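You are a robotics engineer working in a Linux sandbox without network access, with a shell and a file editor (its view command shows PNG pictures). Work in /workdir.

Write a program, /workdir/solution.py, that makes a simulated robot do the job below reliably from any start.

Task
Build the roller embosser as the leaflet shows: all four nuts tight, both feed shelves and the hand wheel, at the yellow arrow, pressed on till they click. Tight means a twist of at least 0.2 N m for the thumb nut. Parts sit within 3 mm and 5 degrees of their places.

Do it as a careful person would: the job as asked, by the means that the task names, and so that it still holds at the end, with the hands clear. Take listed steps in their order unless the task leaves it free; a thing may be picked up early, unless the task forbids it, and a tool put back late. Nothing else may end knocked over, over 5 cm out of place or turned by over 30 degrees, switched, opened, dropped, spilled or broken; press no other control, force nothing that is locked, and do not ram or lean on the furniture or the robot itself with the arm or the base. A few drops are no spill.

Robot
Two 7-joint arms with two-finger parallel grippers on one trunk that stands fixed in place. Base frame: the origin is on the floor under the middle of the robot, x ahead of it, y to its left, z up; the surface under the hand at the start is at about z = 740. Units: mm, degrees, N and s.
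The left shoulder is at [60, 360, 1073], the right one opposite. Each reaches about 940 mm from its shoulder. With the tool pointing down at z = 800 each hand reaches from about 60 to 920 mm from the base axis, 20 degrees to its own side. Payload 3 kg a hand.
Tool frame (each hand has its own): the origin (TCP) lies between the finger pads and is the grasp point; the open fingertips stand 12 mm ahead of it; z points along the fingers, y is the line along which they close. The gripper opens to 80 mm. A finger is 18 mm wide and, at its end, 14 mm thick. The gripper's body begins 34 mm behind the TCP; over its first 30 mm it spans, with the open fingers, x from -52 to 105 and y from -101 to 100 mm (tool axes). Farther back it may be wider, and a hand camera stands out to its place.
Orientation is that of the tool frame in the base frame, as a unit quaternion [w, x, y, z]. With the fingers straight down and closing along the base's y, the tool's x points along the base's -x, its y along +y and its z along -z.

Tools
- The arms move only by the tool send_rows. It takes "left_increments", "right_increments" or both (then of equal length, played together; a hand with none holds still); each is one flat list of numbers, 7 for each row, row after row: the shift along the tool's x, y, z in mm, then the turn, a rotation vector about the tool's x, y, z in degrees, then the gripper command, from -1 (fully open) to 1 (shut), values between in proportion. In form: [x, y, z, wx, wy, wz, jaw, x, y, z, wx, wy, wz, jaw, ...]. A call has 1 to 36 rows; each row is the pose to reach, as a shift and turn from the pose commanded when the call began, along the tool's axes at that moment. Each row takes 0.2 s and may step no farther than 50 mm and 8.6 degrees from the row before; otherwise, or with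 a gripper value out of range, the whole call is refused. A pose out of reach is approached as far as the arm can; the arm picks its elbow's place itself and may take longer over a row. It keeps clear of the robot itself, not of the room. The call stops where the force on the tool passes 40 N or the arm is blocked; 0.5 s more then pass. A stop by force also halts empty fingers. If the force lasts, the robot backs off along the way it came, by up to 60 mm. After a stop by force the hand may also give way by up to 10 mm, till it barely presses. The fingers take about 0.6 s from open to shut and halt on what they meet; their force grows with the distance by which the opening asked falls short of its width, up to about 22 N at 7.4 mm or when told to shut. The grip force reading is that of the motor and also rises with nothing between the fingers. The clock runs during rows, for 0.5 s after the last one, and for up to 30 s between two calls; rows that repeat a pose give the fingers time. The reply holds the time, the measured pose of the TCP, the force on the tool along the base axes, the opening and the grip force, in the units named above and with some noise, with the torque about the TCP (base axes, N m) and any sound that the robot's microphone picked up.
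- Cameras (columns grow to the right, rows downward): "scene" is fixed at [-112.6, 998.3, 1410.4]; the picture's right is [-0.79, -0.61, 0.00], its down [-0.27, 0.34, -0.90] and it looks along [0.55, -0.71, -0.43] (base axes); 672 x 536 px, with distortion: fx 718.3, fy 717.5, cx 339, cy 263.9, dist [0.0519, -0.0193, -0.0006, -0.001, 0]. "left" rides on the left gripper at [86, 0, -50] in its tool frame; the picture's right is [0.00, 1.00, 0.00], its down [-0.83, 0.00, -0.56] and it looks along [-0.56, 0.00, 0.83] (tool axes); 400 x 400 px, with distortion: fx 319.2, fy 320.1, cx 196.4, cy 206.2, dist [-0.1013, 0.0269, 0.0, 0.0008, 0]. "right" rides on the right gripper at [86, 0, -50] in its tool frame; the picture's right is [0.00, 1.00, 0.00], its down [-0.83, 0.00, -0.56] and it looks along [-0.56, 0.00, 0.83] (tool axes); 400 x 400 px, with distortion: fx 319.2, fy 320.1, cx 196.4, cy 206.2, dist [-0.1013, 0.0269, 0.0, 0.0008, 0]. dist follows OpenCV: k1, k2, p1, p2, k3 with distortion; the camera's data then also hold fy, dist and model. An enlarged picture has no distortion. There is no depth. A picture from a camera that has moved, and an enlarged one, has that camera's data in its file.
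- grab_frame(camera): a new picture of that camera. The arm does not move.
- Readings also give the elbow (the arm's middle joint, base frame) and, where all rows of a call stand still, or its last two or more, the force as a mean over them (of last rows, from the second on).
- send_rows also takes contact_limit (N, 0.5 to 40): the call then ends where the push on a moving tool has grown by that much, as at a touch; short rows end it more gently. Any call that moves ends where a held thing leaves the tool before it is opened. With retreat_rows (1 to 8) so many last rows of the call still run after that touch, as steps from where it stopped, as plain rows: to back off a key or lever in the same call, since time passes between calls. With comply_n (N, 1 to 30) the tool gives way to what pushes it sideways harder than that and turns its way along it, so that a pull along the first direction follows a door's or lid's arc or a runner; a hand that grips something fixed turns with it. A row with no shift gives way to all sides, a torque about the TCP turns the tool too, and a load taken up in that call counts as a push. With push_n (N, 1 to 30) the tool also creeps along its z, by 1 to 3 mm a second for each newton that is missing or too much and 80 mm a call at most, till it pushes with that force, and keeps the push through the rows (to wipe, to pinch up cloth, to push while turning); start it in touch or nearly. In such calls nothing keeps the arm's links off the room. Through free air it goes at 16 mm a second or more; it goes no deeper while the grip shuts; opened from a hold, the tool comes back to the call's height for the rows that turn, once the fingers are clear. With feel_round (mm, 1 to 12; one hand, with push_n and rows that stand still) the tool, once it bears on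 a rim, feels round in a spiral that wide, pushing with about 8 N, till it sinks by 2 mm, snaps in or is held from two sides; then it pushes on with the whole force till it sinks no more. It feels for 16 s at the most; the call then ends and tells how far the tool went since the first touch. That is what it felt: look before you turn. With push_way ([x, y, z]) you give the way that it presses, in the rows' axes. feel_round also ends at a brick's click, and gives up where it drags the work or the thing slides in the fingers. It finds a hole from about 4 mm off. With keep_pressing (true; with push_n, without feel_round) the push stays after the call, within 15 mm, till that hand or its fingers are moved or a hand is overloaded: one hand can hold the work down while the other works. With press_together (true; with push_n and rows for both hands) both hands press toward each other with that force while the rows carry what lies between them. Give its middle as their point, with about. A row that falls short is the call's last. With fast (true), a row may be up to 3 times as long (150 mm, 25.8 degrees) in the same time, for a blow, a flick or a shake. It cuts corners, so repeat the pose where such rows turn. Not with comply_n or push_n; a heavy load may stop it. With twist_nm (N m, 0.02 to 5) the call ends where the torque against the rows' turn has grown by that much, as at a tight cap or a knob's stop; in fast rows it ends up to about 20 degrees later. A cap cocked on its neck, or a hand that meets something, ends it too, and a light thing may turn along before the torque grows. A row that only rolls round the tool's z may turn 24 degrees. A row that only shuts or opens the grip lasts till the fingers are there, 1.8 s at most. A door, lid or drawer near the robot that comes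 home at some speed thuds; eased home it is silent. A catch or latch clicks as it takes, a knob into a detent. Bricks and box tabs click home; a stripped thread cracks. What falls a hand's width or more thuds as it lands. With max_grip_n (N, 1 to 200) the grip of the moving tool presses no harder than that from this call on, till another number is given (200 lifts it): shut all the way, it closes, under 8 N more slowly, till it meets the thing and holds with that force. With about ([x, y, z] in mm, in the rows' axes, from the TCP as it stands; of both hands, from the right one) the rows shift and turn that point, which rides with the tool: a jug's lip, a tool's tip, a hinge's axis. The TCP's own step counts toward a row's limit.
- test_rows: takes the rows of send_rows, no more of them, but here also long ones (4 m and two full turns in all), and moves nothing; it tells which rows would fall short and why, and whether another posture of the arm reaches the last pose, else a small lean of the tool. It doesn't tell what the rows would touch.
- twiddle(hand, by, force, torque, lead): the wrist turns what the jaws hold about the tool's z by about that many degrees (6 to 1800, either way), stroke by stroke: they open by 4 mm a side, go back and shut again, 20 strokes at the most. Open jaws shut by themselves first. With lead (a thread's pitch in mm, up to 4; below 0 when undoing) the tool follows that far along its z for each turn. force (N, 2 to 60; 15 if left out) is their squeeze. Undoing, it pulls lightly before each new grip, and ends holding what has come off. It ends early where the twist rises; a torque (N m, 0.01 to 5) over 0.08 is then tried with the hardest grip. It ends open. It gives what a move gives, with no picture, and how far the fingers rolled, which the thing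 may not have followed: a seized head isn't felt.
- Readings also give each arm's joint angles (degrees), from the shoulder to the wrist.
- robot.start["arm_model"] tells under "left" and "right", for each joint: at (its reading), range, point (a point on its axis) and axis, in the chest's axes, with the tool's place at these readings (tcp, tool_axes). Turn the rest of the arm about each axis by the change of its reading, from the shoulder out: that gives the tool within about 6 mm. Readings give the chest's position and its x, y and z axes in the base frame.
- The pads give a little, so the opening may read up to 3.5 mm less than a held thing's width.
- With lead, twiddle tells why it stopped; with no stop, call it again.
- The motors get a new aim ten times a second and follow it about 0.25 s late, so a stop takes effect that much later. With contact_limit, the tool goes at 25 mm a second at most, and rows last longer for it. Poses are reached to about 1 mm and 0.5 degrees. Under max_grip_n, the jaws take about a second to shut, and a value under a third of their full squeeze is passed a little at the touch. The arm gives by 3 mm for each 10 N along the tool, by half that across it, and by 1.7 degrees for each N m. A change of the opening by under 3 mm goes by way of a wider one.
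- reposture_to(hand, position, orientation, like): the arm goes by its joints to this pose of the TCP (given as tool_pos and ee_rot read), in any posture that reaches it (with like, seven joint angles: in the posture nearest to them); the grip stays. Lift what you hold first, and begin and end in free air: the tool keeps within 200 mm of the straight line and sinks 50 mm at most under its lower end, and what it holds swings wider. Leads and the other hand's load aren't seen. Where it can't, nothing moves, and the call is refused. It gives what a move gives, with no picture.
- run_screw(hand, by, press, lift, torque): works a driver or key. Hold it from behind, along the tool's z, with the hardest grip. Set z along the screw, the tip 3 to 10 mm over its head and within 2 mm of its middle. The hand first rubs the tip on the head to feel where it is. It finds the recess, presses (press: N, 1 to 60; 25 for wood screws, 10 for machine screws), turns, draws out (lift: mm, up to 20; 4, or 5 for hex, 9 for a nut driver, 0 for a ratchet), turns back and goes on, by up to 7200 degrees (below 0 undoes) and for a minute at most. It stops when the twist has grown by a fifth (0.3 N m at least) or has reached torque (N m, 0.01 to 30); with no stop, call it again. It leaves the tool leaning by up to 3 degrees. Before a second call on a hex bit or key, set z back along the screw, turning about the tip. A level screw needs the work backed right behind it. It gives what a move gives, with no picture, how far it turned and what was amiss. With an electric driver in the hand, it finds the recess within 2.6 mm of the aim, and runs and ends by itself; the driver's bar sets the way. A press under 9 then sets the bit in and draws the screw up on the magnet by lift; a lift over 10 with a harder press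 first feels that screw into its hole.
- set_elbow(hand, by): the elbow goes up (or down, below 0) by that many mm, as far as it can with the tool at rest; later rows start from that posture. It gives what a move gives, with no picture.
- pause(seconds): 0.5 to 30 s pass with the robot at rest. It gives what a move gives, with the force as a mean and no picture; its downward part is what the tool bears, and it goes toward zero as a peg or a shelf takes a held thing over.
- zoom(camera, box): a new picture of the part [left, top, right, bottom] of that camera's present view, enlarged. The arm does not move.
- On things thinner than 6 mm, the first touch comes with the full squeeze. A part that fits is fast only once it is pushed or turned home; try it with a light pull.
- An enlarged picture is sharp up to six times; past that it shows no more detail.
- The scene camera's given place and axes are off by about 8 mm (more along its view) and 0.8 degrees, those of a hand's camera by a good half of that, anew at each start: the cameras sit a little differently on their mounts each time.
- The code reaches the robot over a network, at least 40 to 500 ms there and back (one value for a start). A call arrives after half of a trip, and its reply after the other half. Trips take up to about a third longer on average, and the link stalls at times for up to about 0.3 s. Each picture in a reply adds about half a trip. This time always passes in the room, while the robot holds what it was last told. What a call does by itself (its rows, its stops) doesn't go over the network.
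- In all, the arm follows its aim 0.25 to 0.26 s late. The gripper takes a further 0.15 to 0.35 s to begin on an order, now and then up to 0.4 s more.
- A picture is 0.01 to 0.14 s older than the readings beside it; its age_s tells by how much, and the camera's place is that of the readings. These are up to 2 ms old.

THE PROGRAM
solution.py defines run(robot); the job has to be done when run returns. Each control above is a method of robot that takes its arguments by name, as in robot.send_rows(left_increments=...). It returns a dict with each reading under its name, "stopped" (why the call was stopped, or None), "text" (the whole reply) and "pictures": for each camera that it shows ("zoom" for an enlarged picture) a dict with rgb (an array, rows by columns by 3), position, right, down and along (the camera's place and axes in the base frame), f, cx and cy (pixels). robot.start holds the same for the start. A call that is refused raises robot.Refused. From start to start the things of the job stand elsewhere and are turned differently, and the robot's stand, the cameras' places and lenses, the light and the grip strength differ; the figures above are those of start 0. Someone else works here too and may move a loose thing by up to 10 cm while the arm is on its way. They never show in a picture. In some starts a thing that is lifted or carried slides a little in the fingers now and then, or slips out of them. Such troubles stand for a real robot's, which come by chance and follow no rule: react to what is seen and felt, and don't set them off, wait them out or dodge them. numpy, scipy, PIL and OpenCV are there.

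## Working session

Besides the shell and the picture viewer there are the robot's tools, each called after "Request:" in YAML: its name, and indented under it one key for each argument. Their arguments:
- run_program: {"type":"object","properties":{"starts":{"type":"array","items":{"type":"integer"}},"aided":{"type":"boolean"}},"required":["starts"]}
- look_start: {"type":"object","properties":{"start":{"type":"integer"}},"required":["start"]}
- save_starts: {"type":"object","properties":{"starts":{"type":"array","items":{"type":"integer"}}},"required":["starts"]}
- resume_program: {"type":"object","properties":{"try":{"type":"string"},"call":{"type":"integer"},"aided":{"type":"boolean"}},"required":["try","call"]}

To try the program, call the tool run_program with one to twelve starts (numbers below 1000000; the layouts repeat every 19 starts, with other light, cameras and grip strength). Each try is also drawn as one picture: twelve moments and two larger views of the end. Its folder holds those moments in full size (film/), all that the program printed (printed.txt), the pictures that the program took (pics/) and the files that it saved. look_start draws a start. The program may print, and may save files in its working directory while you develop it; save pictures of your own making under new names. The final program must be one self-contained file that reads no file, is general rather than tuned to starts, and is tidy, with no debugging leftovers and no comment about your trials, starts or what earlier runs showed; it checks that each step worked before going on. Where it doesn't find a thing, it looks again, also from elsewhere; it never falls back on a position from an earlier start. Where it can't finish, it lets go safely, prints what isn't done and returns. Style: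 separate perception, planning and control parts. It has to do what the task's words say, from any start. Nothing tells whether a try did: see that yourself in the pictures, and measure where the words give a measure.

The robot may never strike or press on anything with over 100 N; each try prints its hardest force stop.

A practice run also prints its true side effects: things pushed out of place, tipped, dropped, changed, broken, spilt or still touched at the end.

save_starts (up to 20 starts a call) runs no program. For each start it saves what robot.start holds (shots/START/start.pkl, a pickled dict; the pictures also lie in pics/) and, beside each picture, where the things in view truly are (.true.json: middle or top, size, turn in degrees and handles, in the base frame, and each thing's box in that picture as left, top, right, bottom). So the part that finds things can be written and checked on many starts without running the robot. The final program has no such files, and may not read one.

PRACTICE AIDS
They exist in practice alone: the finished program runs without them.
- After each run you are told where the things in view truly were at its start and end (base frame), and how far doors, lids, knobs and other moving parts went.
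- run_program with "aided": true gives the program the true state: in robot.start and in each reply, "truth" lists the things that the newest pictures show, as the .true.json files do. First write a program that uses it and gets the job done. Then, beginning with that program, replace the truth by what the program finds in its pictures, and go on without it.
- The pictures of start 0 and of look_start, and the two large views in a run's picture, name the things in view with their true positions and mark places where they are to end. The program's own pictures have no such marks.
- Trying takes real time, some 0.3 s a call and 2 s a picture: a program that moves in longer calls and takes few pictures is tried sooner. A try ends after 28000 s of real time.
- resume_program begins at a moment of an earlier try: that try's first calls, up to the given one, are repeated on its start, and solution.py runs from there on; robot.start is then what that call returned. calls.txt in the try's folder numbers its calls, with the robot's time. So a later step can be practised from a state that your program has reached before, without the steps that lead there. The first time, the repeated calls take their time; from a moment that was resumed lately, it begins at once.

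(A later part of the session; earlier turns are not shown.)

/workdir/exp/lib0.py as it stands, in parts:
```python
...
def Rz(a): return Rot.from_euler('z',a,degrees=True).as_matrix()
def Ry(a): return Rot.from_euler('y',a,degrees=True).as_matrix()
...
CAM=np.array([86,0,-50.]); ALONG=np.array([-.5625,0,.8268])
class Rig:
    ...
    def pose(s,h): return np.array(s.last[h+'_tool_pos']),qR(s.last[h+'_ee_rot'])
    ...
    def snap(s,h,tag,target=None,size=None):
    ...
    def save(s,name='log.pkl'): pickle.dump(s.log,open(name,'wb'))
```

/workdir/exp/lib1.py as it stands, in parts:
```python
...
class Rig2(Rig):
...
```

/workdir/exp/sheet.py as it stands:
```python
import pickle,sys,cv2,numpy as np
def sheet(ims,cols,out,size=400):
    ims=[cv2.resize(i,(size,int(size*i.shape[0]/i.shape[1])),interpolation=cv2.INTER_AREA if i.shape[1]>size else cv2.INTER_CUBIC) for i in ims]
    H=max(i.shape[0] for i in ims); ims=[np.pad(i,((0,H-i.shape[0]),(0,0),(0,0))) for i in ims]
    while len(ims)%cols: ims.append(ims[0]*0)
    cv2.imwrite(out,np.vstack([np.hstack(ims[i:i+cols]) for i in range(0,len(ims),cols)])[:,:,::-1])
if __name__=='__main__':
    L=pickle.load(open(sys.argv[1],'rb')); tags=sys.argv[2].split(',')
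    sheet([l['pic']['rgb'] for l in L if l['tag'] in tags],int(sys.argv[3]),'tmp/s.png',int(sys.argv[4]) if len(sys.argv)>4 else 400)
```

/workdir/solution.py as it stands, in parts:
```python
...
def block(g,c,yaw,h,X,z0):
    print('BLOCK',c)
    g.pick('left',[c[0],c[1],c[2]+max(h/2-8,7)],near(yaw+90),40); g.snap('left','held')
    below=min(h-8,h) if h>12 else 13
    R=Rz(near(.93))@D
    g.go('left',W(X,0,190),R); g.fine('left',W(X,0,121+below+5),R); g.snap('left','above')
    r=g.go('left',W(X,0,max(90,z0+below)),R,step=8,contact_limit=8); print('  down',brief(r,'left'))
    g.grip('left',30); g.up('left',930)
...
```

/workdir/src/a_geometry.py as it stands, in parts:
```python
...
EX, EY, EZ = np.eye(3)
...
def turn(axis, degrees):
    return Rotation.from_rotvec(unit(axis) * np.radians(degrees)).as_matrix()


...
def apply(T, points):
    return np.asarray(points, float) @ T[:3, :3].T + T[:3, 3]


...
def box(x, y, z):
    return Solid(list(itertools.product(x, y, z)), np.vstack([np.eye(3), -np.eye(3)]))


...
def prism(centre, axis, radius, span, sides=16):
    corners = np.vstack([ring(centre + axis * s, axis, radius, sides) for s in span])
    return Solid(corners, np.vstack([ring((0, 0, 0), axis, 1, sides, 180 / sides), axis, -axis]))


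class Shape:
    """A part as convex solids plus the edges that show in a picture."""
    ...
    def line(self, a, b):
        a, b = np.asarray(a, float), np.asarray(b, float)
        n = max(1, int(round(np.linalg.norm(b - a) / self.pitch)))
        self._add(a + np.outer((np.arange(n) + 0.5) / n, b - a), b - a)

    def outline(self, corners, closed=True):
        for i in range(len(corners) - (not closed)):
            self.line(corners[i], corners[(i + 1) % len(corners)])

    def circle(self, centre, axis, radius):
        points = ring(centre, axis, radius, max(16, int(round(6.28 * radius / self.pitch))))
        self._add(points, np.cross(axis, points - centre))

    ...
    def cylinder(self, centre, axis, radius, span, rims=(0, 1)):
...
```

```bash
cd /workdir; d=$(ls -d runs/*|tail -1); echo $d; cat $d/printed.txt | cut -c1-260
```

```text
runs/006_start8
BLOCK [594.8, 249.5, 766]
   fine [-0.8  0.7  0.6] 0.19
   fine [0.5 0.1 0. ] 0.59
   fine [0.4 0.1 0. ] 0.42
  GO [594.8 249.5 776. ] left pos [596.1, 249.0, 778.9] F [0.7, 0.7, 5.3] T [0.42, -0.13, 0.07] w 39.8 g 0.0 stop None 
  grip left pos [596.2, 249.3, 778.9] F [-1.5, 0.4, 6.0] T [0.5, -0.22, 0.05] w 20.0 g 21.4 stop None 
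  GO [596.2 249.3 930. ] left pos [596.0, 250.9, 927.0] F [0.3, 0.6, -0.2] T [0.0, 0.01, 0.02] w 0.0 g 16.6 stop stopped in row 4 (left hand): the held thing left the tool; the commanded pose is now the measured one stopped in row 4 (left hand): the held thing
  lifted left pos [596.0, 250.9, 927.0] F [0.3, 0.6, -0.2] T [0.0, 0.01, 0.02] w 0.0 g 16.6 stop stopped in row 4 (left hand): the held thing left the tool; the commanded pose is now the measured one stopped in row 4 (left hand): the held thing left the tool; 
  GO [586.2 -66.6 930. ] left pos [595.8, 249.8, 927.3] F [0.0, -1.1, 0.6] T [0.05, -0.01, 0.01] w 0.0 g 16.6 stop stopped in row 1 (left hand): the held thing left the tool; the commanded pose is now the measured one stopped in row 1 (left hand): the held thi
   fine [-0.7  0.7 -0.8] 0.26
   fine [0.3 0.2 0.3] 0.53
   fine [0.2 0.4 0.3] 0.38
  down left pos [586.6, -66.7, 829.8] F [-0.5, 0.4, 0.7] T [0.04, -0.01, -0.01] w 0.0 g 16.5 stop None 
  grip left pos [586.6, -66.7, 829.8] F [-0.2, 0.6, -0.1] T [-0.03, -0.04, 0.02] w 30.0 g 0.1 stop None 
BLOCK [720, 247.3, 766]
   fine [ 0.3 -0.9 -0.5] 0.24
   fine [ 0.8  0.2 -0.5] 0.24
   fine [-0.4 -0.4  0.4] 0.56
  grip left pos [720.3, 248.3, 777.3] F [0.3, -0.3, -0.4] T [0.05, -0.02, -0.02] w 0.1 g 16.6 stop None 
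  lifted left pos [721.8, 248.3, 928.6] F [-0.3, 1.1, -0.6] T [0.0, 0.03, 0.04] w 0.1 g 16.2 stop None 
   fine [-0.3 -0.2  0.2] 0.41
   fine [-0.4 -0.3  0.3] 0.26
   fine [ 0.9  0.2 -0.7] 0.26
  down left pos [582.0, 92.9, 829.9] F [0.0, 0.5, 0.6] T [-0.02, -0.01, 0.01] w 0.1 g 16.8 stop None 
  grip left pos [582.0, 92.9, 829.9] F [-0.5, 0.9, -0.5] T [0.0, -0.03, 0.03] w 29.7 g 0.0 stop None 
ROLLER [459.3, -310.8]
   fine [-0.6  0.4  0.2] 0.3
   fine [ 0.2 -0.1  0. ] 0.26
   fine [ 0.2 -0.1  0.1] 0.26
  grip right pos [458.6, -310.1, 769.9] F [0.9, -0.2, -0.4] T [0.04, 0.03, 0.01] w 29.5 g 21.3 stop None 
  lifted right pos [458.1, -311.4, 928.7] F [-0.2, 0.7, -2.1] T [0.04, 0.01, 0.0] w 29.4 g 20.9 stop None 
   fine [-1.6 -0.3  0. ] 0.3
   fine [-0.2  0.3  0.1] 0.46
   fine [ 0.8 -0.1 -0.3] 0.31
  down right pos [583.8, 13.4, 787.5] F [-0.1, 0.3, -2.3] T [0.03, -0.01, 0.01] w 29.4 g 20.8 stop None 
  grip right pos [583.8, 13.4, 787.5] F [0.7, 0.1, -0.6] T [0.0, -0.03, -0.01] w 42.5 g 0.1 stop None 
BLOCK [681, 451.9, 755]
   fine [ 0.1  0.2 -0.4] 0.35
   fine [0.2 0.2 0.2] 0.36
   fine [0.1 0.4 0.3] 0.46
  grip left pos [680.5, 452.1, 761.6] F [0.0, -0.9, 0.1] T [0.01, -0.02, -0.03] w 20.1 g 20.8 stop None 
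  lifted left pos [680.3, 451.3, 928.8] F [0.2, -0.2, -1.7] T [-0.01, 0.02, 0.0] w 20.1 g 21.4 stop None 
  GO [586.2 -66.6 930. ] left pos [589.1, -64.9, 930.0] F [-0.5, -0.1, -0.7] T [0.0, 0.02, -0.03] w 20.1 g 21.5 stop None 
   fine [-0.8 -0.3 -0.1] 0.41
   fine [-0.2 -0.4  0.1] 0.23
   fine [-0.2 -0.5  0.1] 0.23
  down left pos [585.9, -66.3, 830.8] F [0.9, -0.6, -0.3] T [0.0, -0.01, -0.02] w 20.1 g 21.4 stop None 
  grip left pos [585.9, -66.3, 830.8] F [0.3, 0.8, 0.1] T [0.0, -0.02, 0.01] w 29.7 g 0.0 stop None 
BLOCK [730.5, 29.2, 755]
   fine [ 0.1 -0.6 -0.7] 0.16
   fine [ 0.7  0.1 -0.6] 0.16
   fine [-0.6  0.4 -0.3] 0.16
  grip left pos [730.7, 29.5, 762.7] F [-0.6, 0.2, -0.3] T [-0.03, 0.0, -0.01] w 20.0 g 21.0 stop None 
  lifted left pos [730.1, 29.8, 929.4] F [0.5, -0.3, 0.7] T [-0.01, 0.0, 0.01] w 20.0 g 20.4 stop None 
   fine [ 0.3  0.3 -0.3] 0.38
   fine [-0.2 -0.6 -0.3] 0.19
   fine [0.2 0.2 0.6] 0.19
  down left pos [583.2, 93.2, 829.8] F [-0.2, -0.7, -0.7] T [0.04, -0.05, -0.01] w 20.0 g 20.4 stop None 
  grip left pos [583.2, 93.2, 829.9] F [-0.5, 0.2, 1.7] T [-0.05, -0.02, 0.01] w 29.9 g 0.0 stop None 
ROLLER [524.3, -303.6]
   fine [0.6 0.5 0.4] 0.29
   fine [ 0.2 -0.4  0.5] 0.52
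   fine [-0.6  0.1 -0.7] 0.27
  grip right pos [523.8, -303.3, 769.6] F [0.1, 0.3, -0.8] T [0.01, -0.01, 0.0] w 29.3 g 20.8 stop None 
  lifted right pos [523.8, -303.2, 930.0] F [0.6, 0.4, -1.8] T [0.05, 0.0, 0.03] w 29.3 g 21.0 stop None 
   fine [ 0.6  1.  -0.5] 0.26
   fine [-0.9  0.6  0.3] 0.32
   fine [-0.2 -0.8  0. ] 0.26
  down right pos [585.3, 14.0, 817.8] F [-0.1, 0.5, -1.8] T [-0.02, 0.0, 0.04] w 29.3 g 21.2 stop None 
  grip right pos [585.2, 13.8, 817.8] F [-0.8, -0.3, -0.5] T [0.0, -0.05, 0.04] w 42.4 g 0.0 stop None 
SHELF
   fine [-0.1 -1.   1. ] 0.34
   fine [ 0.2 -0.  -0.7] 0.24
   fine [-0.9  0.4 -0.5] 0.24
  grip left pos [487.6, 408.8, 807.6] F [0.8, -0.4, 0.1] T [0.01, 0.0, 0.0] w 5.4 g 21.3 stop None 
  lifted left pos [487.2, 407.6, 928.4] F [0.6, 0.4, -1.0] T [-0.02, -0.01, 0.0] w 5.4 g 20.8 stop None 
   fine [1.1 0.5 0.8] 0.35
   fine [ 0.8 -0.4 -0.2] 0.17
   fine [ 0.1  0.2 -0.3] 0.21
  GO [627.1  60.1 813. ] left pos [625.8, 59.5, 826.5] F [-0.6, -1.5, 1.5] T [0.05, -0.02, -0.01] w 5.4 g 20.4 stop stopped in row 3 (left hand): the force on the tool passed its limit at 40 N (the readings are from after the stop); the commanded pose is now t
  down left pos [625.8, 59.5, 826.5] F [-0.6, -1.5, 1.5] T [0.05, -0.02, -0.01] w 5.4 g 20.4 stop stopped in row 3 (left hand): the force on the tool passed its limit at 40 N (the readings are from after the stop); the commanded pose is now the measured one st
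  grip left pos [625.8, 59.6, 826.6] F [0.6, 0.2, 0.6] T [-0.02, 0.03, 0.01] w 20.3 g 0.0 stop None stops so far: 1, the hardest at 40 N
  GO [632.2  14.2 810. ] left pos [633.5, 13.4, 815.5] F [0.1, 1.2, -0.3] T [0.01, 0.0, -0.01] w 0.0 g 14.7 stop stopped in row 13 (left hand): the force on the tool changed by as much as was asked; the commanded pose now lies on the row's line, as far along a
  touch left pos [633.5, 13.4, 815.5] F [0.1, 1.2, -0.3] T [0.01, 0.0, -0.01] w 0.0 g 14.7 stop stopped in row 13 (left hand): the force on the tool changed by as much as was asked; the commanded pose now lies on the row's line, as far along as the tool got he
  press left pos [633.5, 13.6, 815.4] F [0.8, 0.7, 3.0] T [-0.02, 0.05, -0.17] w 0.0 g 14.3 stop None stops so far: 1, the hardest at 40 N
  press left pos [633.5, 13.6, 815.4] F [1.2, -0.2, 7.2] T [0.04, 0.12, -0.11] w 0.0 g 14.1 stop None stops so far: 1, the hardest at 40 N
  press left pos [633.5, 13.5, 815.4] F [-1.1, 2.2, 10.9] T [0.06, 0.17, -0.1] w 0.0 g 14.8 stop None stops so far: 1, the hardest at 40 N
  press left pos [633.5, 13.5, 815.4] F [-3.4, 3.1, 14.8] T [0.09, 0.16, -0.12] w 0.0 g 15.0 stop None stops so far: 1, the hardest at 40 N
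  press left pos [633.5, 13.5, 815.4] F [-4.6, 2.3, 18.9] T [0.05, 0.21, -0.15] w 0.0 g 15.2 stop None stops so far: 1, the hardest at 40 N
  GO [633.5  13.5 930. ] left pos [632.5, 14.8, 919.0] F [-0.2, 0.5, -0.7] T [-0.02, 0.01, -0.03] w 0.0 g 14.9 stop None stops so far: 1, the hardest at 40 N
SHELF
   fine [-1.2  1.2 -0.8] 0.21
   fine [ 0.3 -0.4  0.4] 0.27
   fine [ 0.3 -0.5  0.4] 0.27
  grip left pos [537.0, 354.2, 815.2] F [-0.1, -0.1, -0.3] T [-0.02, 0.03, 0.01] w 5.6 g 21.2 stop None stops so far: 1, the hardest at 40 N
  lifted left pos [537.8, 355.3, 929.5] F [-0.6, 0.5, -1.1] T [0.02, 0.0, -0.01] w 5.5 g 20.7 stop None stops so far: 1, the hardest at 40 N
   fine [0.3 1.7 1.8] 0.32
   fine [ 0.3 -1.2 -0.6] 0.34
   fine [0.1 0.2 0.3] 0.43
  GO [541.2  58.7 813. ] left pos [541.4, 58.9, 826.6] F [0.5, 0.8, 0.7] T [0.07, -0.03, -0.03] w 5.5 g 21.3 stop stopped in row 3 (left hand): the force on the tool changed by as much as was asked; the commanded pose now lies on the row's line, as far along a
  down left pos [541.4, 58.9, 826.6] F [0.5, 0.8, 0.7] T [0.07, -0.03, -0.03] w 5.5 g 21.3 stop stopped in row 3 (left hand): the force on the tool changed by as much as was asked; the commanded pose now lies on the row's line, as far along as the tool got sto
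  grip left pos [541.3, 58.9, 826.6] F [-0.8, 0.3, -0.3] T [0.0, 0.0, 0.01] w 20.3 g 0.1 stop None stops so far: 1, the hardest at 40 N
  GO [537.6  12.6 810. ] left pos [537.3, 11.9, 822.1] F [-1.9, 0.4, 0.9] T [-0.04, -0.06, -0.07] w 0.1 g 14.9 stop stopped in row 12 (left hand): the force on the tool changed by as much as was asked; the commanded pose now lies on the row's line, as far alon
  touch left pos [537.3, 11.9, 822.1] F [-1.9, 0.4, 0.9] T [-0.04, -0.06, -0.07] w 0.1 g 14.9 stop stopped in row 12 (left hand): the force on the tool changed by as much as was asked; the commanded pose now lies on the row's line, as far along as the tool got
  press left pos [537.0, 11.9, 820.3] F [-2.1, 0.5, 1.2] T [-0.01, -0.13, -0.03] w 0.1 g 14.9 stop None stops so far: 1, the hardest at 40 N
  press left pos [537.0, 12.0, 818.6] F [-4.8, 0.5, 4.7] T [0.08, -0.24, 0.12] w 0.1 g 15.0 stop None stops so far: 1, the hardest at 40 N
  press left pos [536.7, 12.1, 816.5] F [-4.4, 1.1, 2.8] T [0.04, -0.2, 0.14] w 0.1 g 14.5 stop None stops so far: 1, the hardest at 40 N
  press left pos [536.6, 12.3, 815.6] F [-4.9, 3.0, 5.1] T [0.1, -0.18, 0.16] w 0.1 g 15.0 stop None heard: snap | stops so far: 1, the hardest at 40 N
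  press left pos [536.7, 12.3, 815.6] F [-6.1, 3.7, 9.6] T [0.14, -0.14, 0.14] w 0.1 g 14.9 stop None stops so far: 1, the hardest at 40 N
  GO [536.7  12.3 930. ] left pos [538.8, 13.1, 926.3] F [0.8, -1.1, 0.0] T [0.02, 0.02, 0.01] w 0.1 g 14.8 stop None stops so far: 1, the hardest at 40 N
```

```bash
cd /workdir
cat exp/lib0.py exp/lib1.py > solution.py; cat >> solution.py <<'E'
def both(g,goals,settle=3):
    plan={}
    for h,(T,dist,yaw,tilt) in goals.items():
        R=Rz(yaw)@Ry(tilt)@D; p=np.array(T)-R@(CAM+ALONG*dist); p0,R0=g.pose(h)
        plan[h]=(R0.T@(p-p0),Rot.from_matrix(R0.T@R).as_rotvec(degrees=True),p)
    n=int(max(max(1,np.ceil(np.linalg.norm(d)/48),np.ceil(np.linalg.norm(w)/8.4)) for d,w,p in plan.values()))
    r=g.r.send_rows(**{h+'_increments':[float(x) for i in range(1,n+1+settle) for x in list(d*min(i,n)/n)+list(w*min(i,n)/n)+[-1]] for h,(d,w,p) in plan.items()}); g.last=r
    for h in plan:
        if r['stopped'] or np.linalg.norm(g.pose(h)[0]-plan[h][2])>4: print('short',h,goals[h],plan[h][2].round(),g.pose(h)[0],r['stopped'])
        g.snap(h,'survey')
def run(robot):
    g=Rig2(robot); b=[t for t in robot.start['truth'] if 'base' in t['name']][0]['centre']; bx,by=b[:2]; B=(bx,by,760)
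    for h in ('left','right','scene'): g.log.append(dict(tag='start',hand=h,pic=robot.start['pictures'][h],truth=robot.start['truth']))
    both(g,dict(left=((450,by+350,740),430,0,25),right=(B,400,0,25)))
    both(g,dict(left=((700,by+370,740),430,0,12),right=(B,360,70,10)))
    both(g,dict(left=((560,by+300,740),450,30,0),right=(B,360,-20,-5)))
    both(g,dict(left=(B,360,20,-5),right=((560,by-300,740),450,-30,0)))
    both(g,dict(left=(B,360,-70,10),right=((700,by-330,740),430,0,12)))
    both(g,dict(left=(B,400,0,25),right=((450,by-330,740),430,0,25)))
    g.save()
E
```

```text
(no output)
```

Request:
run_program:
  starts: [0,2,6,14]
  aided: true

```text
start 0: the program ran to its end; ended at 21 s after 18 calls; force stops 1, the hardest at 40 N; side effects: none; picture: runs/007_start0/film.png
truly, at the start (base frame, mm): embosser base middle [580.0, -56.0, 800.0], turned -95.0 degrees; black foot block middle [695.0, 396.0, 758.0], turned 147.0 degrees; white bearing block middle [677.0, 197.0, 763.0], turned 25.0 degrees; red pressure block middle [816.0, 287.0, 746.0], turned 2.0 degrees; black foot block middle [610.0, 154.0, 766.0], turned -28.0 degrees; white bearing block middle [611.0, 430.0, 755.0], turned -155.0 degrees; red pressure block middle [622.0, 318.0, 754.0], turned 107.0 degrees; grey rubber roller middle [465.0, -317.0, 767.0], turned -177.0 degrees; pink star roller middle [530.0, -325.0, 767.0], turned -177.0 degrees; bridge plate middle [706.0, -335.0, 762.0], turned 84.0 degrees; cream feed shelf middle [464.0, 359.0, 777.0], turned 142.0 degrees; cream feed shelf middle [430.0, 88.0, 777.0], turned -66.0 degrees; thumb nut middle [748.0, 115.0, 751.0], turned -107.0 degrees; thumb nut middle [747.0, 28.0, 748.0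], turned 144.0 degrees; thumb nut middle [621.0, 77.0, 752.0], turned 116.0 degrees; thumb nut middle [522.0, 107.0, 756.0], turned 19.0 degrees
truly, at the end (base frame, mm): embosser base middle [580.0, -56.0, 800.0], turned -95.0 degrees; black foot block middle [695.0, 396.0, 758.0], turned 147.0 degrees; white bearing block middle [677.0, 197.0, 763.0], turned 25.0 degrees; red pressure block middle [816.0, 287.0, 746.0], turned 2.0 degrees; black foot block middle [610.0, 154.0, 766.0], turned -28.0 degrees; white bearing block middle [611.0, 430.0, 755.0], turned -155.0 degrees; red pressure block middle [622.0, 318.0, 754.0], turned 107.0 degrees; grey rubber roller middle [465.0, -317.0, 767.0], turned -177.0 degrees; pink star roller middle [530.0, -325.0, 767.0], turned -177.0 degrees; bridge plate middle [706.0, -335.0, 762.0], turned 84.0 degrees; cream feed shelf middle [464.0, 359.0, 777.0], turned 142.0 degrees; cream feed shelf middle [430.0, 88.0, 777.0], turned -66.0 degrees; thumb nut middle [748.0, 115.0, 751.0], turned -107.0 degrees; thumb nut middle [747.0, 28.0, 748.0], turned 144.0 degrees; thumb nut middle [621.0, 77.0, 752.0], turned 116.0 degrees; thumb nut middle [522.0, 107.0, 756.0], turned 19.0 degrees
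short left ((560, 244.0, 740), 450, 30, 0) [ 415.  160. 1062.] [ 415.7  164.4 1061.5] None
short left ((580.0, -56.0, 760), 360, 20, -5) [ 451. -103.  997.] [ 421.9  111.7 1055.7] stopped in row 3 (right hand): the force on the tool passed its limit at 40 N (the readings are from after the stop); the commanded pose is now the measured one
short right ((560, -356.0, 740), 450, -30, 0) [ 415. -272. 1062.] [ 444.9  -66.5 1001.3] stopped in row 3 (right hand): the force on the tool passed its limit at 40 N (the readings are from after the stop); the commanded pose is now the measured one

start 2: the program ran to its end; ended at 18 s after 18 calls; force stops 1, the hardest at 40 N; side effects: none; picture: runs/007_start2/film.png
truly, at the start (base frame, mm): embosser base middle [490.0, 0.0, 800.0], turned -90.0 degrees; black foot block middle [295.0, 344.0, 758.0], turned 173.0 degrees; white bearing block middle [629.0, 307.0, 763.0], turned -18.0 degrees; red pressure block middle [648.0, 19.0, 746.0], turned -35.0 degrees; black foot block middle [363.0, 117.0, 763.0], turned 51.0 degrees; white bearing block middle [537.0, 188.0, 763.0], turned -16.0 degrees; red pressure block middle [608.0, 428.0, 746.0], turned 115.0 degrees; grey rubber roller middle [356.0, -294.0, 767.0], turned -177.0 degrees; pink star roller middle [422.0, -302.0, 767.0], turned -177.0 degrees; bridge plate middle [592.0, -235.0, 762.0], turned -93.0 degrees; cream feed shelf middle [377.0, 323.0, 781.0], turned -90.0 degrees; cream feed shelf middle [481.0, 386.0, 777.0], turned 106.0 degrees; thumb nut middle [712.0, 294.0, 748.0], turned -22.0 degrees; thumb nut middle [650.0, 160.0, 749.0], turned -114.0 degrees; thumb nut middle [610.0, 228.0, 756.0], turned -116.0 degrees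; thumb nut middle [442.0, 175.0, 756.0], turned 90.0 degrees
truly, at the end (base frame, mm): embosser base middle [490.0, 0.0, 800.0], turned -90.0 degrees; black foot block middle [295.0, 344.0, 758.0], turned 173.0 degrees; white bearing block middle [629.0, 307.0, 763.0], turned -18.0 degrees; red pressure block middle [648.0, 19.0, 746.0], turned -35.0 degrees; black foot block middle [363.0, 117.0, 763.0], turned 51.0 degrees; white bearing block middle [537.0, 188.0, 763.0], turned -16.0 degrees; red pressure block middle [608.0, 428.0, 746.0], turned 115.0 degrees; grey rubber roller middle [356.0, -294.0, 767.0], turned -177.0 degrees; pink star roller middle [422.0, -302.0, 767.0], turned -177.0 degrees; bridge plate middle [592.0, -235.0, 762.0], turned -93.0 degrees; cream feed shelf middle [377.0, 323.0, 781.0], turned -90.0 degrees; cream feed shelf middle [481.0, 386.0, 777.0], turned 106.0 degrees; thumb nut middle [712.0, 294.0, 748.0], turned -22.0 degrees; thumb nut middle [650.0, 160.0, 749.0], turned -114.0 degrees; thumb nut middle [610.0, 228.0, 756.0], turned -116.0 degrees; thumb nut middle [442.0, 175.0, 756.0], turned 90.0 degrees
short left ((490.0, 0.0, 760), 360, 20, -5) [361. -47. 997.] [ 397.8   87.7 1036.6] stopped in row 5 (right hand): the force on the tool passed its limit at 40 N (the readings are from after the stop) (hand on the other arm); the commanded pose is now the measured one
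short right ((560, -300.0, 740), 450, -30, 0) [ 415. -216. 1062.] [ 378.5  -88.3 1020.1] stopped in row 5 (right hand): the force on the tool passed its limit at 40 N (the readings are from after the stop) (hand on the other arm); the commanded pose is now the measured one
short right ((700, -330.0, 740), 430, 0, 12) [ 611. -330. 1071.] [ 609.1 -332.9 1068.8] None

start 6: the program ran to its end; ended at 21 s after 18 calls; force stops 1, the hardest at 40 N; side effects: none; picture: runs/007_start6/film.png
truly, at the start (base frame, mm): embosser base middle [503.0, -58.0, 800.0], turned 15.0 degrees; black foot block middle [825.0, 251.0, 758.0], turned -167.0 degrees; white bearing block middle [690.0, 250.0, 763.0], turned -90.0 degrees; red pressure block middle [641.0, 96.0, 754.0], turned -5.0 degrees; black foot block middle [707.0, 386.0, 758.0], turned -127.0 degrees; white bearing block middle [605.0, 314.0, 763.0], turned -108.0 degrees; red pressure block middle [574.0, 444.0, 746.0], turned 28.0 degrees; grey rubber roller middle [461.0, -310.0, 767.0], turned -180.0 degrees; pink star roller middle [526.0, -321.0, 767.0], turned -180.0 degrees; bridge plate middle [756.0, -371.0, 761.0], turned -54.0 degrees; cream feed shelf middle [455.0, 277.0, 777.0], turned -177.0 degrees; cream feed shelf middle [433.0, 128.0, 777.0], turned -57.0 degrees; thumb nut middle [726.0, 130.0, 756.0], turned -171.0 degrees; thumb nut middle [695.0, 67.0, 752.0], turned 3.0 degrees; thumb nut middle [598.0, 125.0, 756.0], turned 90.0 degrees; thumb nut middle [542.0, 125.0, 756.0], turned 90.0 degrees
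truly, at the end (base frame, mm): embosser base middle [503.0, -58.0, 800.0], turned 15.0 degrees; black foot block middle [825.0, 251.0, 758.0], turned -167.0 degrees; white bearing block middle [690.0, 250.0, 763.0], turned -90.0 degrees; red pressure block middle [641.0, 96.0, 754.0], turned -5.0 degrees; black foot block middle [707.0, 386.0, 758.0], turned -127.0 degrees; white bearing block middle [605.0, 314.0, 763.0], turned -108.0 degrees; red pressure block middle [574.0, 444.0, 746.0], turned 28.0 degrees; grey rubber roller middle [461.0, -310.0, 767.0], turned -180.0 degrees; pink star roller middle [526.0, -321.0, 767.0], turned -180.0 degrees; bridge plate middle [756.0, -371.0, 761.0], turned -54.0 degrees; cream feed shelf middle [455.0, 277.0, 777.0], turned -177.0 degrees; cream feed shelf middle [433.0, 128.0, 777.0], turned -57.0 degrees; thumb nut middle [726.0, 130.0, 756.0], turned -171.0 degrees; thumb nut middle [695.0, 67.0, 752.0], turned 3.0 degrees; thumb nut middle [598.0, 125.0, 756.0], turned 90.0 degrees; thumb nut middle [542.0, 125.0, 756.0], turned 90.0 degrees
short left ((503.0, -58.0, 760), 360, 20, -5) [ 374. -105.  997.] [ 406.1   27.2 1035.1] stopped in row 5 (right hand): the force on the tool passed its limit at 40 N (the readings are from after the stop) (hand on the other arm); the commanded pose is now the measured one
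short right ((560, -358.0, 740), 450, -30, 0) [ 415. -274. 1062.] [ 386.5 -144.9 1020.7] stopped in row 5 (right hand): the force on the tool passed its limit at 40 N (the readings are from after the stop) (hand on the other arm); the commanded pose is now the measured one
short right ((700, -388.0, 740), 430, 0, 12) [ 611. -388. 1071.] [ 607.1 -391.3 1068.4] None

start 14: the program ran to its end; ended at 18 s after 18 calls; force stops 1, the hardest at 40 N; side effects: none; picture: runs/007_start14/film.png
truly, at the start (base frame, mm): embosser base middle [492.0, -51.0, 800.0], turned -90.0 degrees; black foot block middle [701.0, 317.0, 758.0], turned -119.0 degrees; white bearing block middle [494.0, 307.0, 763.0], turned 105.0 degrees; red pressure block middle [653.0, 396.0, 746.0], turned 63.0 degrees; black foot block middle [560.0, 189.0, 766.0], turned 4.0 degrees; white bearing block middle [665.0, 113.0, 750.0], turned -14.0 degrees; red pressure block middle [338.0, 308.0, 754.0], turned 118.0 degrees; grey rubber roller middle [361.0, -318.0, 767.0], turned 177.0 degrees; pink star roller middle [425.0, -332.0, 767.0], turned 177.0 degrees; bridge plate middle [564.0, -392.0, 762.0], turned -1.0 degrees; cream feed shelf middle [335.0, -94.0, 773.0], turned -136.0 degrees; cream feed shelf middle [377.0, 147.0, 781.0], turned -90.0 degrees; thumb nut middle [660.0, -27.0, 748.0], turned -65.0 degrees; thumb nut middle [599.0, 92.0, 756.0], turned 19.0 degrees; thumb nut middle [456.0, 67.0, 752.0], turned 173.0 degrees; thumb nut middle [436.0, 189.0, 756.0], turned 90.0 degrees
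truly, at the end (base frame, mm): embosser base middle [492.0, -51.0, 800.0], turned -90.0 degrees; black foot block middle [701.0, 317.0, 758.0], turned -119.0 degrees; white bearing block middle [494.0, 307.0, 763.0], turned 105.0 degrees; red pressure block middle [653.0, 396.0, 746.0], turned 63.0 degrees; black foot block middle [560.0, 189.0, 766.0], turned 4.0 degrees; white bearing block middle [665.0, 113.0, 750.0], turned -14.0 degrees; red pressure block middle [338.0, 308.0, 754.0], turned 118.0 degrees; grey rubber roller middle [361.0, -318.0, 767.0], turned 177.0 degrees; pink star roller middle [425.0, -332.0, 767.0], turned 177.0 degrees; bridge plate middle [564.0, -392.0, 762.0], turned -1.0 degrees; cream feed shelf middle [335.0, -94.0, 773.0], turned -136.0 degrees; cream feed shelf middle [377.0, 147.0, 781.0], turned -90.0 degrees; thumb nut middle [660.0, -27.0, 748.0], turned -65.0 degrees; thumb nut middle [599.0, 92.0, 756.0], turned 19.0 degrees; thumb nut middle [456.0, 67.0, 752.0], turned 173.0 degrees; thumb nut middle [436.0, 189.0, 756.0], turned 90.0 degrees
short left ((492.0, -51.0, 760), 360, 20, -5) [363. -98. 997.] [ 399.9   26.2 1035.4] stopped in row 5 (right hand): the force on the tool passed its limit at 40 N (the readings are from after the stop); the commanded pose is now the measured one
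short right ((560, -351.0, 740), 450, -30, 0) [ 415. -267. 1062.] [ 380.  -149.4 1024.6] stopped in row 5 (right hand): the force on the tool passed its limit at 40 N (the readings are from after the stop); the commanded pose is now the measured one
short right ((700, -381.0, 740), 430, 0, 12) [ 611. -381. 1071.] [ 609.3 -384.4 1068.3] None
short left ((492.0, -51.0, 760), 400, 0, 25) [ 485.  -51. 1073.] [ 481.6  -48.3 1072.2] None
```

```bash
cd /workdir; ls -d --full-time runs/*/; cat runs/0{07,08,09,10}*/printed.txt | cut -c1-260; python3 exp/sheet.py runs/*_start6/log.pkl survey 4
```

```text
drwxr-xr-x 4 agent agent 4096 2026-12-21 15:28:46.302648544 +0000 runs/002_start8/
drwxr-xr-x 3 agent agent 4096 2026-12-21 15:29:12.990649263 +0000 runs/003_start8/
drwxr-xr-x 4 agent agent 4096 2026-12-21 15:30:25.994651229 +0000 runs/004_start8/
drwxr-xr-x 4 agent agent 4096 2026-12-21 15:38:02.850663534 +0000 runs/005_start8/
drwxr-xr-x 4 agent agent 4096 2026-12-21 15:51:29.542685262 +0000 runs/006_start8/
drwxr-xr-x 4 agent agent 4096 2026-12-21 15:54:41.030690420 +0000 runs/007_start0/
drwxr-xr-x 4 agent agent 4096 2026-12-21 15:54:38.966690364 +0000 runs/007_start14/
drwxr-xr-x 4 agent agent 4096 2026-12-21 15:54:38.646690356 +0000 runs/007_start2/
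drwxr-xr-x 4 agent agent 4096 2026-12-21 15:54:41.222690425 +0000 runs/007_start6/
short left ((560, 244.0, 740), 450, 30, 0) [ 415.  160. 1062.] [ 415.7  164.4 1061.5] None
short left ((580.0, -56.0, 760), 360, 20, -5) [ 451. -103.  997.] [ 421.9  111.7 1055.7] stopped in row 3 (right hand): the force on the tool passed its limit at 40 N (the readings are from after the stop); the commanded pose is now the measured one
short right ((560, -356.0, 740), 450, -30, 0) [ 415. -272. 1062.] [ 444.9  -66.5 1001.3] stopped in row 3 (right hand): the force on the tool passed its limit at 40 N (the readings are from after the stop); the commanded pose is now the measured one
short left ((492.0, -51.0, 760), 360, 20, -5) [363. -98. 997.] [ 399.9   26.2 1035.4] stopped in row 5 (right hand): the force on the tool passed its limit at 40 N (the readings are from after the stop); the commanded pose is now the measured one
short right ((560, -351.0, 740), 450, -30, 0) [ 415. -267. 1062.] [ 380.  -149.4 1024.6] stopped in row 5 (right hand): the force on the tool passed its limit at 40 N (the readings are from after the stop); the commanded pose is now the measured one
short right ((700, -381.0, 740), 430, 0, 12) [ 611. -381. 1071.] [ 609.3 -384.4 1068.3] None
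short left ((492.0, -51.0, 760), 400, 0, 25) [ 485.  -51. 1073.] [ 481.6  -48.3 1072.2] None
short left ((490.0, 0.0, 760), 360, 20, -5) [361. -47. 997.] [ 397.8   87.7 1036.6] stopped in row 5 (right hand): the force on the tool passed its limit at 40 N (the readings are from after the stop) (hand on the other arm); the commanded pose is now the meas
short right ((560, -300.0, 740), 450, -30, 0) [ 415. -216. 1062.] [ 378.5  -88.3 1020.1] stopped in row 5 (right hand): the force on the tool passed its limit at 40 N (the readings are from after the stop) (hand on the other arm); the commanded pose is now the
short right ((700, -330.0, 740), 430, 0, 12) [ 611. -330. 1071.] [ 609.1 -332.9 1068.8] None
short left ((503.0, -58.0, 760), 360, 20, -5) [ 374. -105.  997.] [ 406.1   27.2 1035.1] stopped in row 5 (right hand): the force on the tool passed its limit at 40 N (the readings are from after the stop) (hand on the other arm); the commanded pose is now the
short right ((560, -358.0, 740), 450, -30, 0) [ 415. -274. 1062.] [ 386.5 -144.9 1020.7] stopped in row 5 (right hand): the force on the tool passed its limit at 40 N (the readings are from after the stop) (hand on the other arm); the commanded pose is now the
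short right ((700, -388.0, 740), 430, 0, 12) [ 611. -388. 1071.] [ 607.1 -391.3 1068.4] Nonecat: 'runs/008*/printed.txt': No such file or directory
cat: 'runs/009*/printed.txt': No such file or directory
cat: 'runs/010*/printed.txt': No such file or directory
```

View /workdir/tmp/s.png

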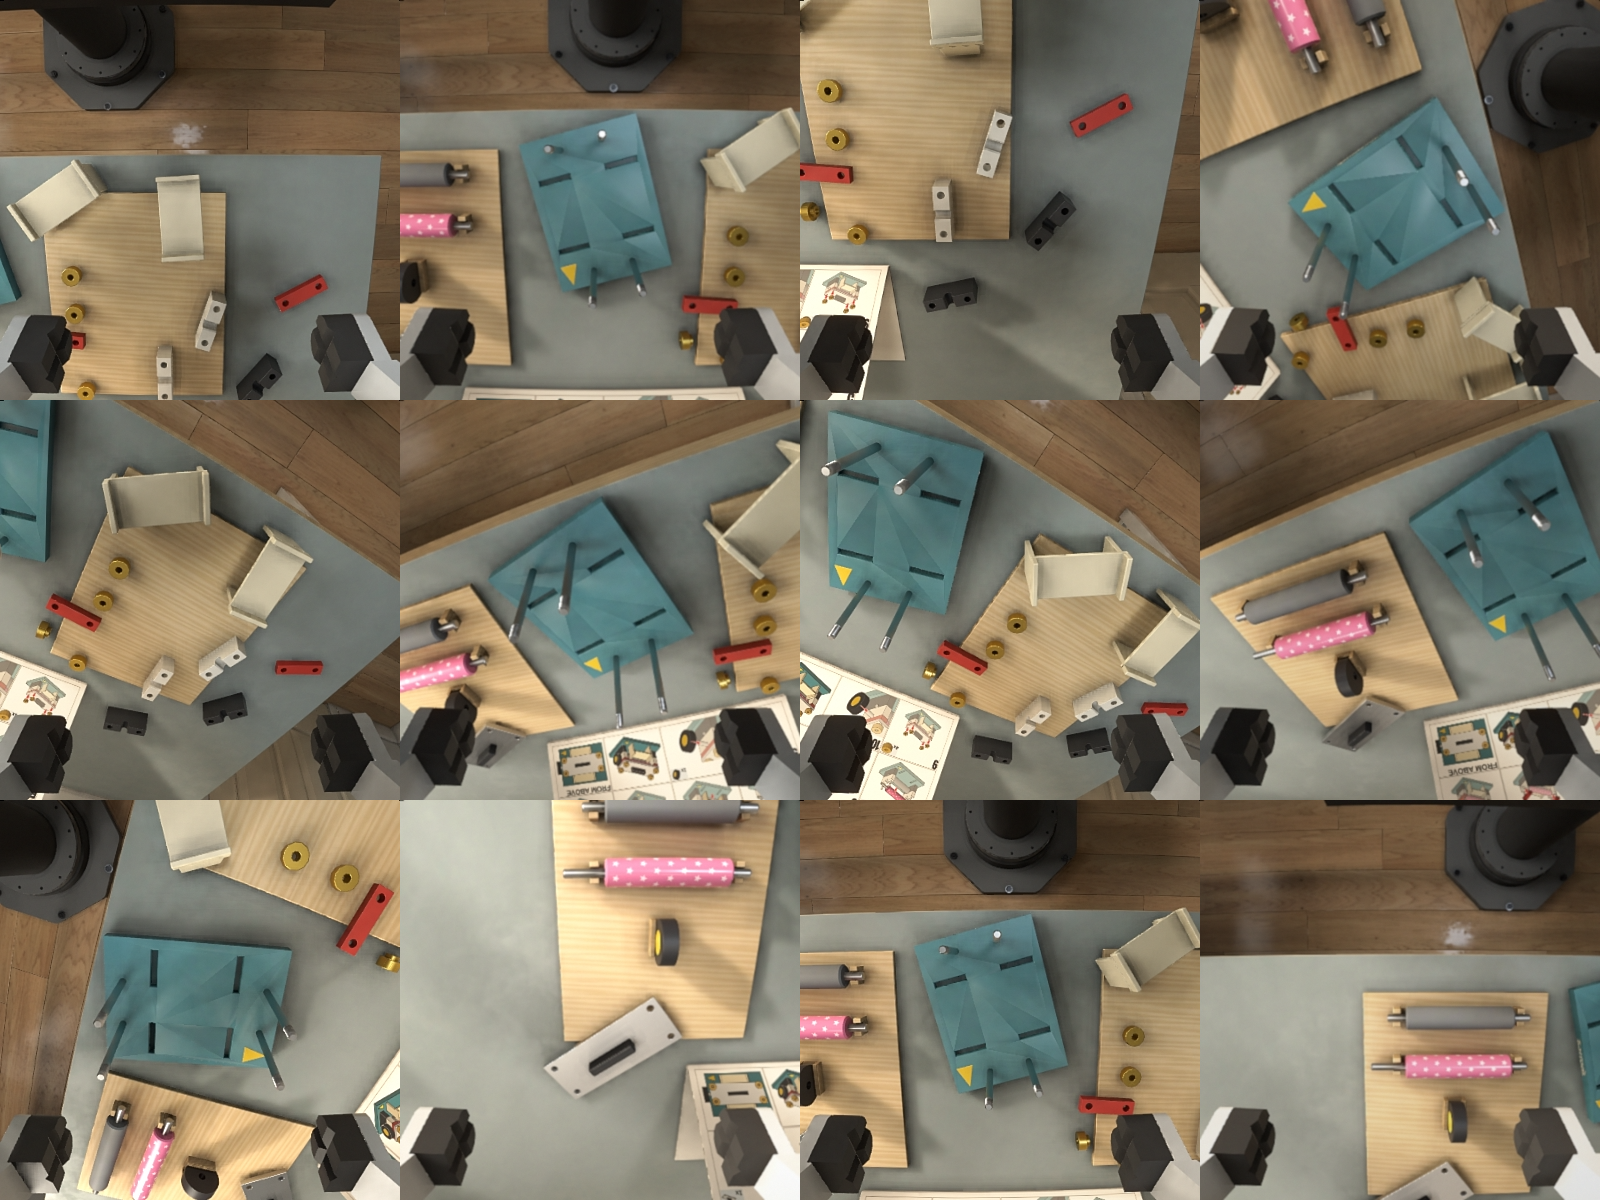

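```bash
cd /workdir
cat > src/b_parts.py <<'E'
from a_geometry import *  # module

# ======================================================================
# The kit and the hand (mm). The base's frame has its origin under the
# middle of the plate and its x along the yellow arrow.
# ======================================================================

TABLE_Z = 740.0
BOARD_THICKNESS = 8.0
POSTS = [(x, y) for x in (80, -80) for y in (26, -26)]
POST_TOP = 121.0
ORIGIN = np.zeros(3)
ARROW = np.array([(66, -46, 16.5), (66, -68, 16.5), (94, -57, 16.5)])


def base_shape():
    s = Shape(3.0)
    s.block((-100, 100), (-75, 75), (0, 16))
    for x, y in POSTS:
        a, b = np.sign(x), np.sign(y)
        s.outline([(a * u, b * v, 16) for u, v in ((42, 22), (50, 22), (50, 64), (42, 64))])
        s.cylinder((x, y, 0), EZ, 3.95, (16, POST_TOP - 3), rims=())
    s.outline(ARROW)
    return s


def block_shape(height, notched):
    s, h = Shape(2.0), height / 2
    for y in (26, -26):
        s.circle(np.array((0, y, h)), EZ, 4.9)
        s.circle(np.array((0, y, -h)), EZ, 4.9)
    if not notched:
        s.block((-10, 10), (-37, 37), (-h, h))
        return s
    s.solids += [box((-10, 10), (-37, 37), (-h, h - 10.3)),
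                 box((-10, 10), (5.4, 37), (-h, h)), box((-10, 10), (-37, -5.4), (-h, h))]
    side = [(37, -h), (37, h), (7, h), (5.4, h - 1.6), (5.4, h - 4.9), (4.7, h - 7.6), (2.7, h - 9.6)]
    side += [(0, h - 10.3)] + [(-y, z) for y, z in side[::-1]]
    for x in (10, -10):
        s.outline([(x, y, z) for y, z in side])
    for y, z in side[:3] + side[-3:]:
        s.line((-10, y, z), (10, y, z))
    return s


def roller_shape(long_end):
    s = Shape(3.0)
    s.cylinder(ORIGIN, EX, 15, (-68, 68))
    s.cylinder(ORIGIN, EX, 5, (68, long_end), rims=(1,))
    s.cylinder(ORIGIN, EX, 5, (-91.5, -68), rims=(0,))
    return s


def shelf_shape():
    s = Shape(2.5)
    s.block((-48.9, 48.9), (-24.9, 24.9), (17.8, 20.9))
    for x in ((43.1, 48.9), (-48.9, -43.1)):
        s.block(x, (-24.9, 24.9), (20.9, 32.8))
        s.block(x, (-19.8, 19.8), (-33, 17.8))
    return s


def bridge_shape():
    s = Shape(3.0)
    s.block((-92, 92), (-37, 37), (-4, 4))
    s.block((-34.5, 34.5), (-5.9, 5.9), (4, 23.6))
    for x, y in POSTS:
        s.circle(np.array((x, y, 4)), EZ, 4.85)
        s.circle(np.array((x, y, -4)), EZ, 4.85)
    return s


def nut_shape():
    s = Shape(1.5)
    s.solids.append(prism(ORIGIN, EZ, 13, (-4, 8), 12))
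    s.cylinder(ORIGIN, EZ, 12.8, (-4, 8))
    s.solids.pop()
    s.cylinder(ORIGIN, EZ, 8, (-8, -4), rims=(0,))
    s.circle(EZ * 8, EZ, 4.3)
    s.circle(EZ * -8, EZ, 4.3)
    return s


def wheel_shape():
    s = Shape(2.0)
    s.cylinder(ORIGIN, EX, 27, (-9, 9))
    s.circle(EX * 9.1, EX, 14)
    s.circle(EX * -9, EX, 5.3)
    return s


SHAPES = {
    "base": base_shape(),
    "black": block_shape(36, True),
    "white": block_shape(30, True),
    "red": block_shape(12, False),
    "grey": roller_shape(91.5),
    "pink": roller_shape(113.5),
    "shelf": shelf_shape(),
    "bridge": bridge_shape(),
    "nut": nut_shape(),
    "wheel": wheel_shape(),
}
E
cat > exp/data.py <<'E'
import sys,pickle,glob,json; sys.path.insert(0,'/workdir/src'); sys.path.insert(0,'/workdir/exp')
from b_parts import *
from sheet import sheet
allT=pickle.load(open('/workdir/tmp/allT.pkl','rb'))
KN={'embosser':'base','black':'black','white':'white','red':'red','grey':'grey','pink':'pink','cream':'shelf','bridge':'bridge','thumb':'nut'}
def tkind(t): return KN[t['name'].split()[0]]
def tpose(t):
    k=tkind(t); c=np.array(t['centre'],float); R=turn(EZ,t['yaw'])
    if k=='base': c[2]=740
    if k in('grey','pink'):
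        R=turn(EZ,t['yaw']+90)
        if k=='pink': c=c-R[:,0]*11
    if k=='bridge': c[2]-=10
    return pose(c,R)
E
cat > exp/colstat.py <<'E'
from data import *
import collections
S=collections.defaultdict(list)
def proj(p,P):
    q=(P-p['position'])@np.c_[p['right'],p['down'],p['along']]; x=q[:,:2]/q[:,2:]; r=(x*x).sum(1,keepdims=True); d=p['dist']
    return x*(1+d[0]*r+d[1]*r*r)*p['f']+[p['cx'],p['cy']]
rows=[]
for s in range(19):
    d=pickle.load(open(f'/workdir/shots/{s}/start.pkl','rb'))
    for h in('left','right'):
        p=d['pictures'][h]; im=np.log(cv2.GaussianBlur(p['rgb'].astype(np.float32),(0,0),1)+4)
        F=np.dstack([im[...,0]-im[...,2],im[...,1]-(im[...,0]+im[...,2])/2,im.mean(2)])
        a=F[:300].reshape(-1,3); tb=a[(a[:,0]<.12)&(a[:,0]>-.25)&(a[:,2]>4)]; t0=np.median(tb,0) if len(tb) else np.zeros(3)
        wd=a[(a[:,0]-t0[0]>.4)&(a[:,0]-t0[0]<.8)&(a[:,2]>t0[2])]
        S['table'].append(t0); 
        if len(wd)>2000: S['wood'].append(np.median(wd,0)-t0)
        for t in allT[s]:
            k=tkind(t)
            if t['tilt'] not in(0,5) and k not in('grey','pink'): continue
            loc={'base':(0,0,16),'black':(0,15,18),'white':(0,14,15),'red':(0,0,6),'grey':(0,0,8),'pink':(0,0,8),'shelf':(0,0,21),'bridge':(60,0,4),'nut':(8,0,8)}[k]
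            u=proj(p,apply(tpose(t),[loc]))[0]
            if 5<u[0]<395 and 5<u[1]<295:
                x,y=int(u[0]),int(u[1]); S[k].append(np.median(F[y-2:y+3,x-2:x+3].reshape(-1,3),0)-t0)
np.set_printoptions(precision=2,suppress=True,linewidth=200)
for k,v in S.items(): print(k.ljust(7),len(v),*[np.percentile(np.array(v)[:,i],[0,10,50,90,100]) for i in range(3)])
ims=[]
for s in (2,3,6,9,12,13,14,17,18):
    d=pickle.load(open(f'/workdir/shots/{s}/start.pkl','rb')); ims+=[d['pictures'][h]['rgb'] for h in('left','right')]
sheet(ims,6,'/workdir/tmp/s.png',300)
E
cd exp; python3 colstat.py
```

```text
table   38 [-0.12 -0.08 -0.01  0.07  0.1 ] [-0.02  0.    0.03  0.04  0.05] [4.45 4.62 4.73 4.91 5.06]
wood    38 [0.41 0.42 0.42 0.44 0.49] [0.02 0.02 0.03 0.03 0.03] [0.06 0.08 0.14 0.24 0.33]
black   28 [-0.04 -0.03  0.01  0.09  0.25] [-0.06 -0.05 -0.04 -0.03 -0.01] [-2.41 -1.07 -0.87 -0.71 -0.64]
white   24 [0.07 0.08 0.1  0.14 0.2 ] [-0.02 -0.02 -0.02 -0.01 -0.01] [-0.11  0.1   0.45  0.56  0.6 ]
red     22 [0.89 0.92 1.07 1.24 1.35] [-0.52 -0.49 -0.45 -0.42 -0.37] [-0.72 -0.66 -0.49 -0.33 -0.23]
nut     49 [0.09 0.47 0.95 1.15 1.6 ] [0.01 0.06 0.24 0.27 0.44] [-1.26 -0.47 -0.16  0.08  0.26]
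base    16 [-0.52 -0.49 -0.4  -0.32 -0.21] [0.03 0.08 0.11 0.15 0.17] [-0.17 -0.11 -0.02  0.2   0.28]
grey    1 [-0.02 -0.02 -0.02 -0.02 -0.02] [-0.03 -0.03 -0.03 -0.03 -0.03] [-0.67 -0.67 -0.67 -0.67 -0.67]
pink    8 [0.24 0.28 0.34 0.4  0.41] [-0.5  -0.48 -0.43 -0.33 -0.22] [-0.3  -0.22  0.02  0.27  0.35]
bridge  13 [-0.03 -0.01  0.07  0.11  0.16] [-0.05 -0.04 -0.03 -0.02 -0.01] [-0.25 -0.11  0.2   0.44  0.75]
shelf   6 [0.19 0.2  0.22 0.23 0.24] [0.01 0.01 0.01 0.02 0.02] [0.3  0.35 0.44 0.52 0.52]
```

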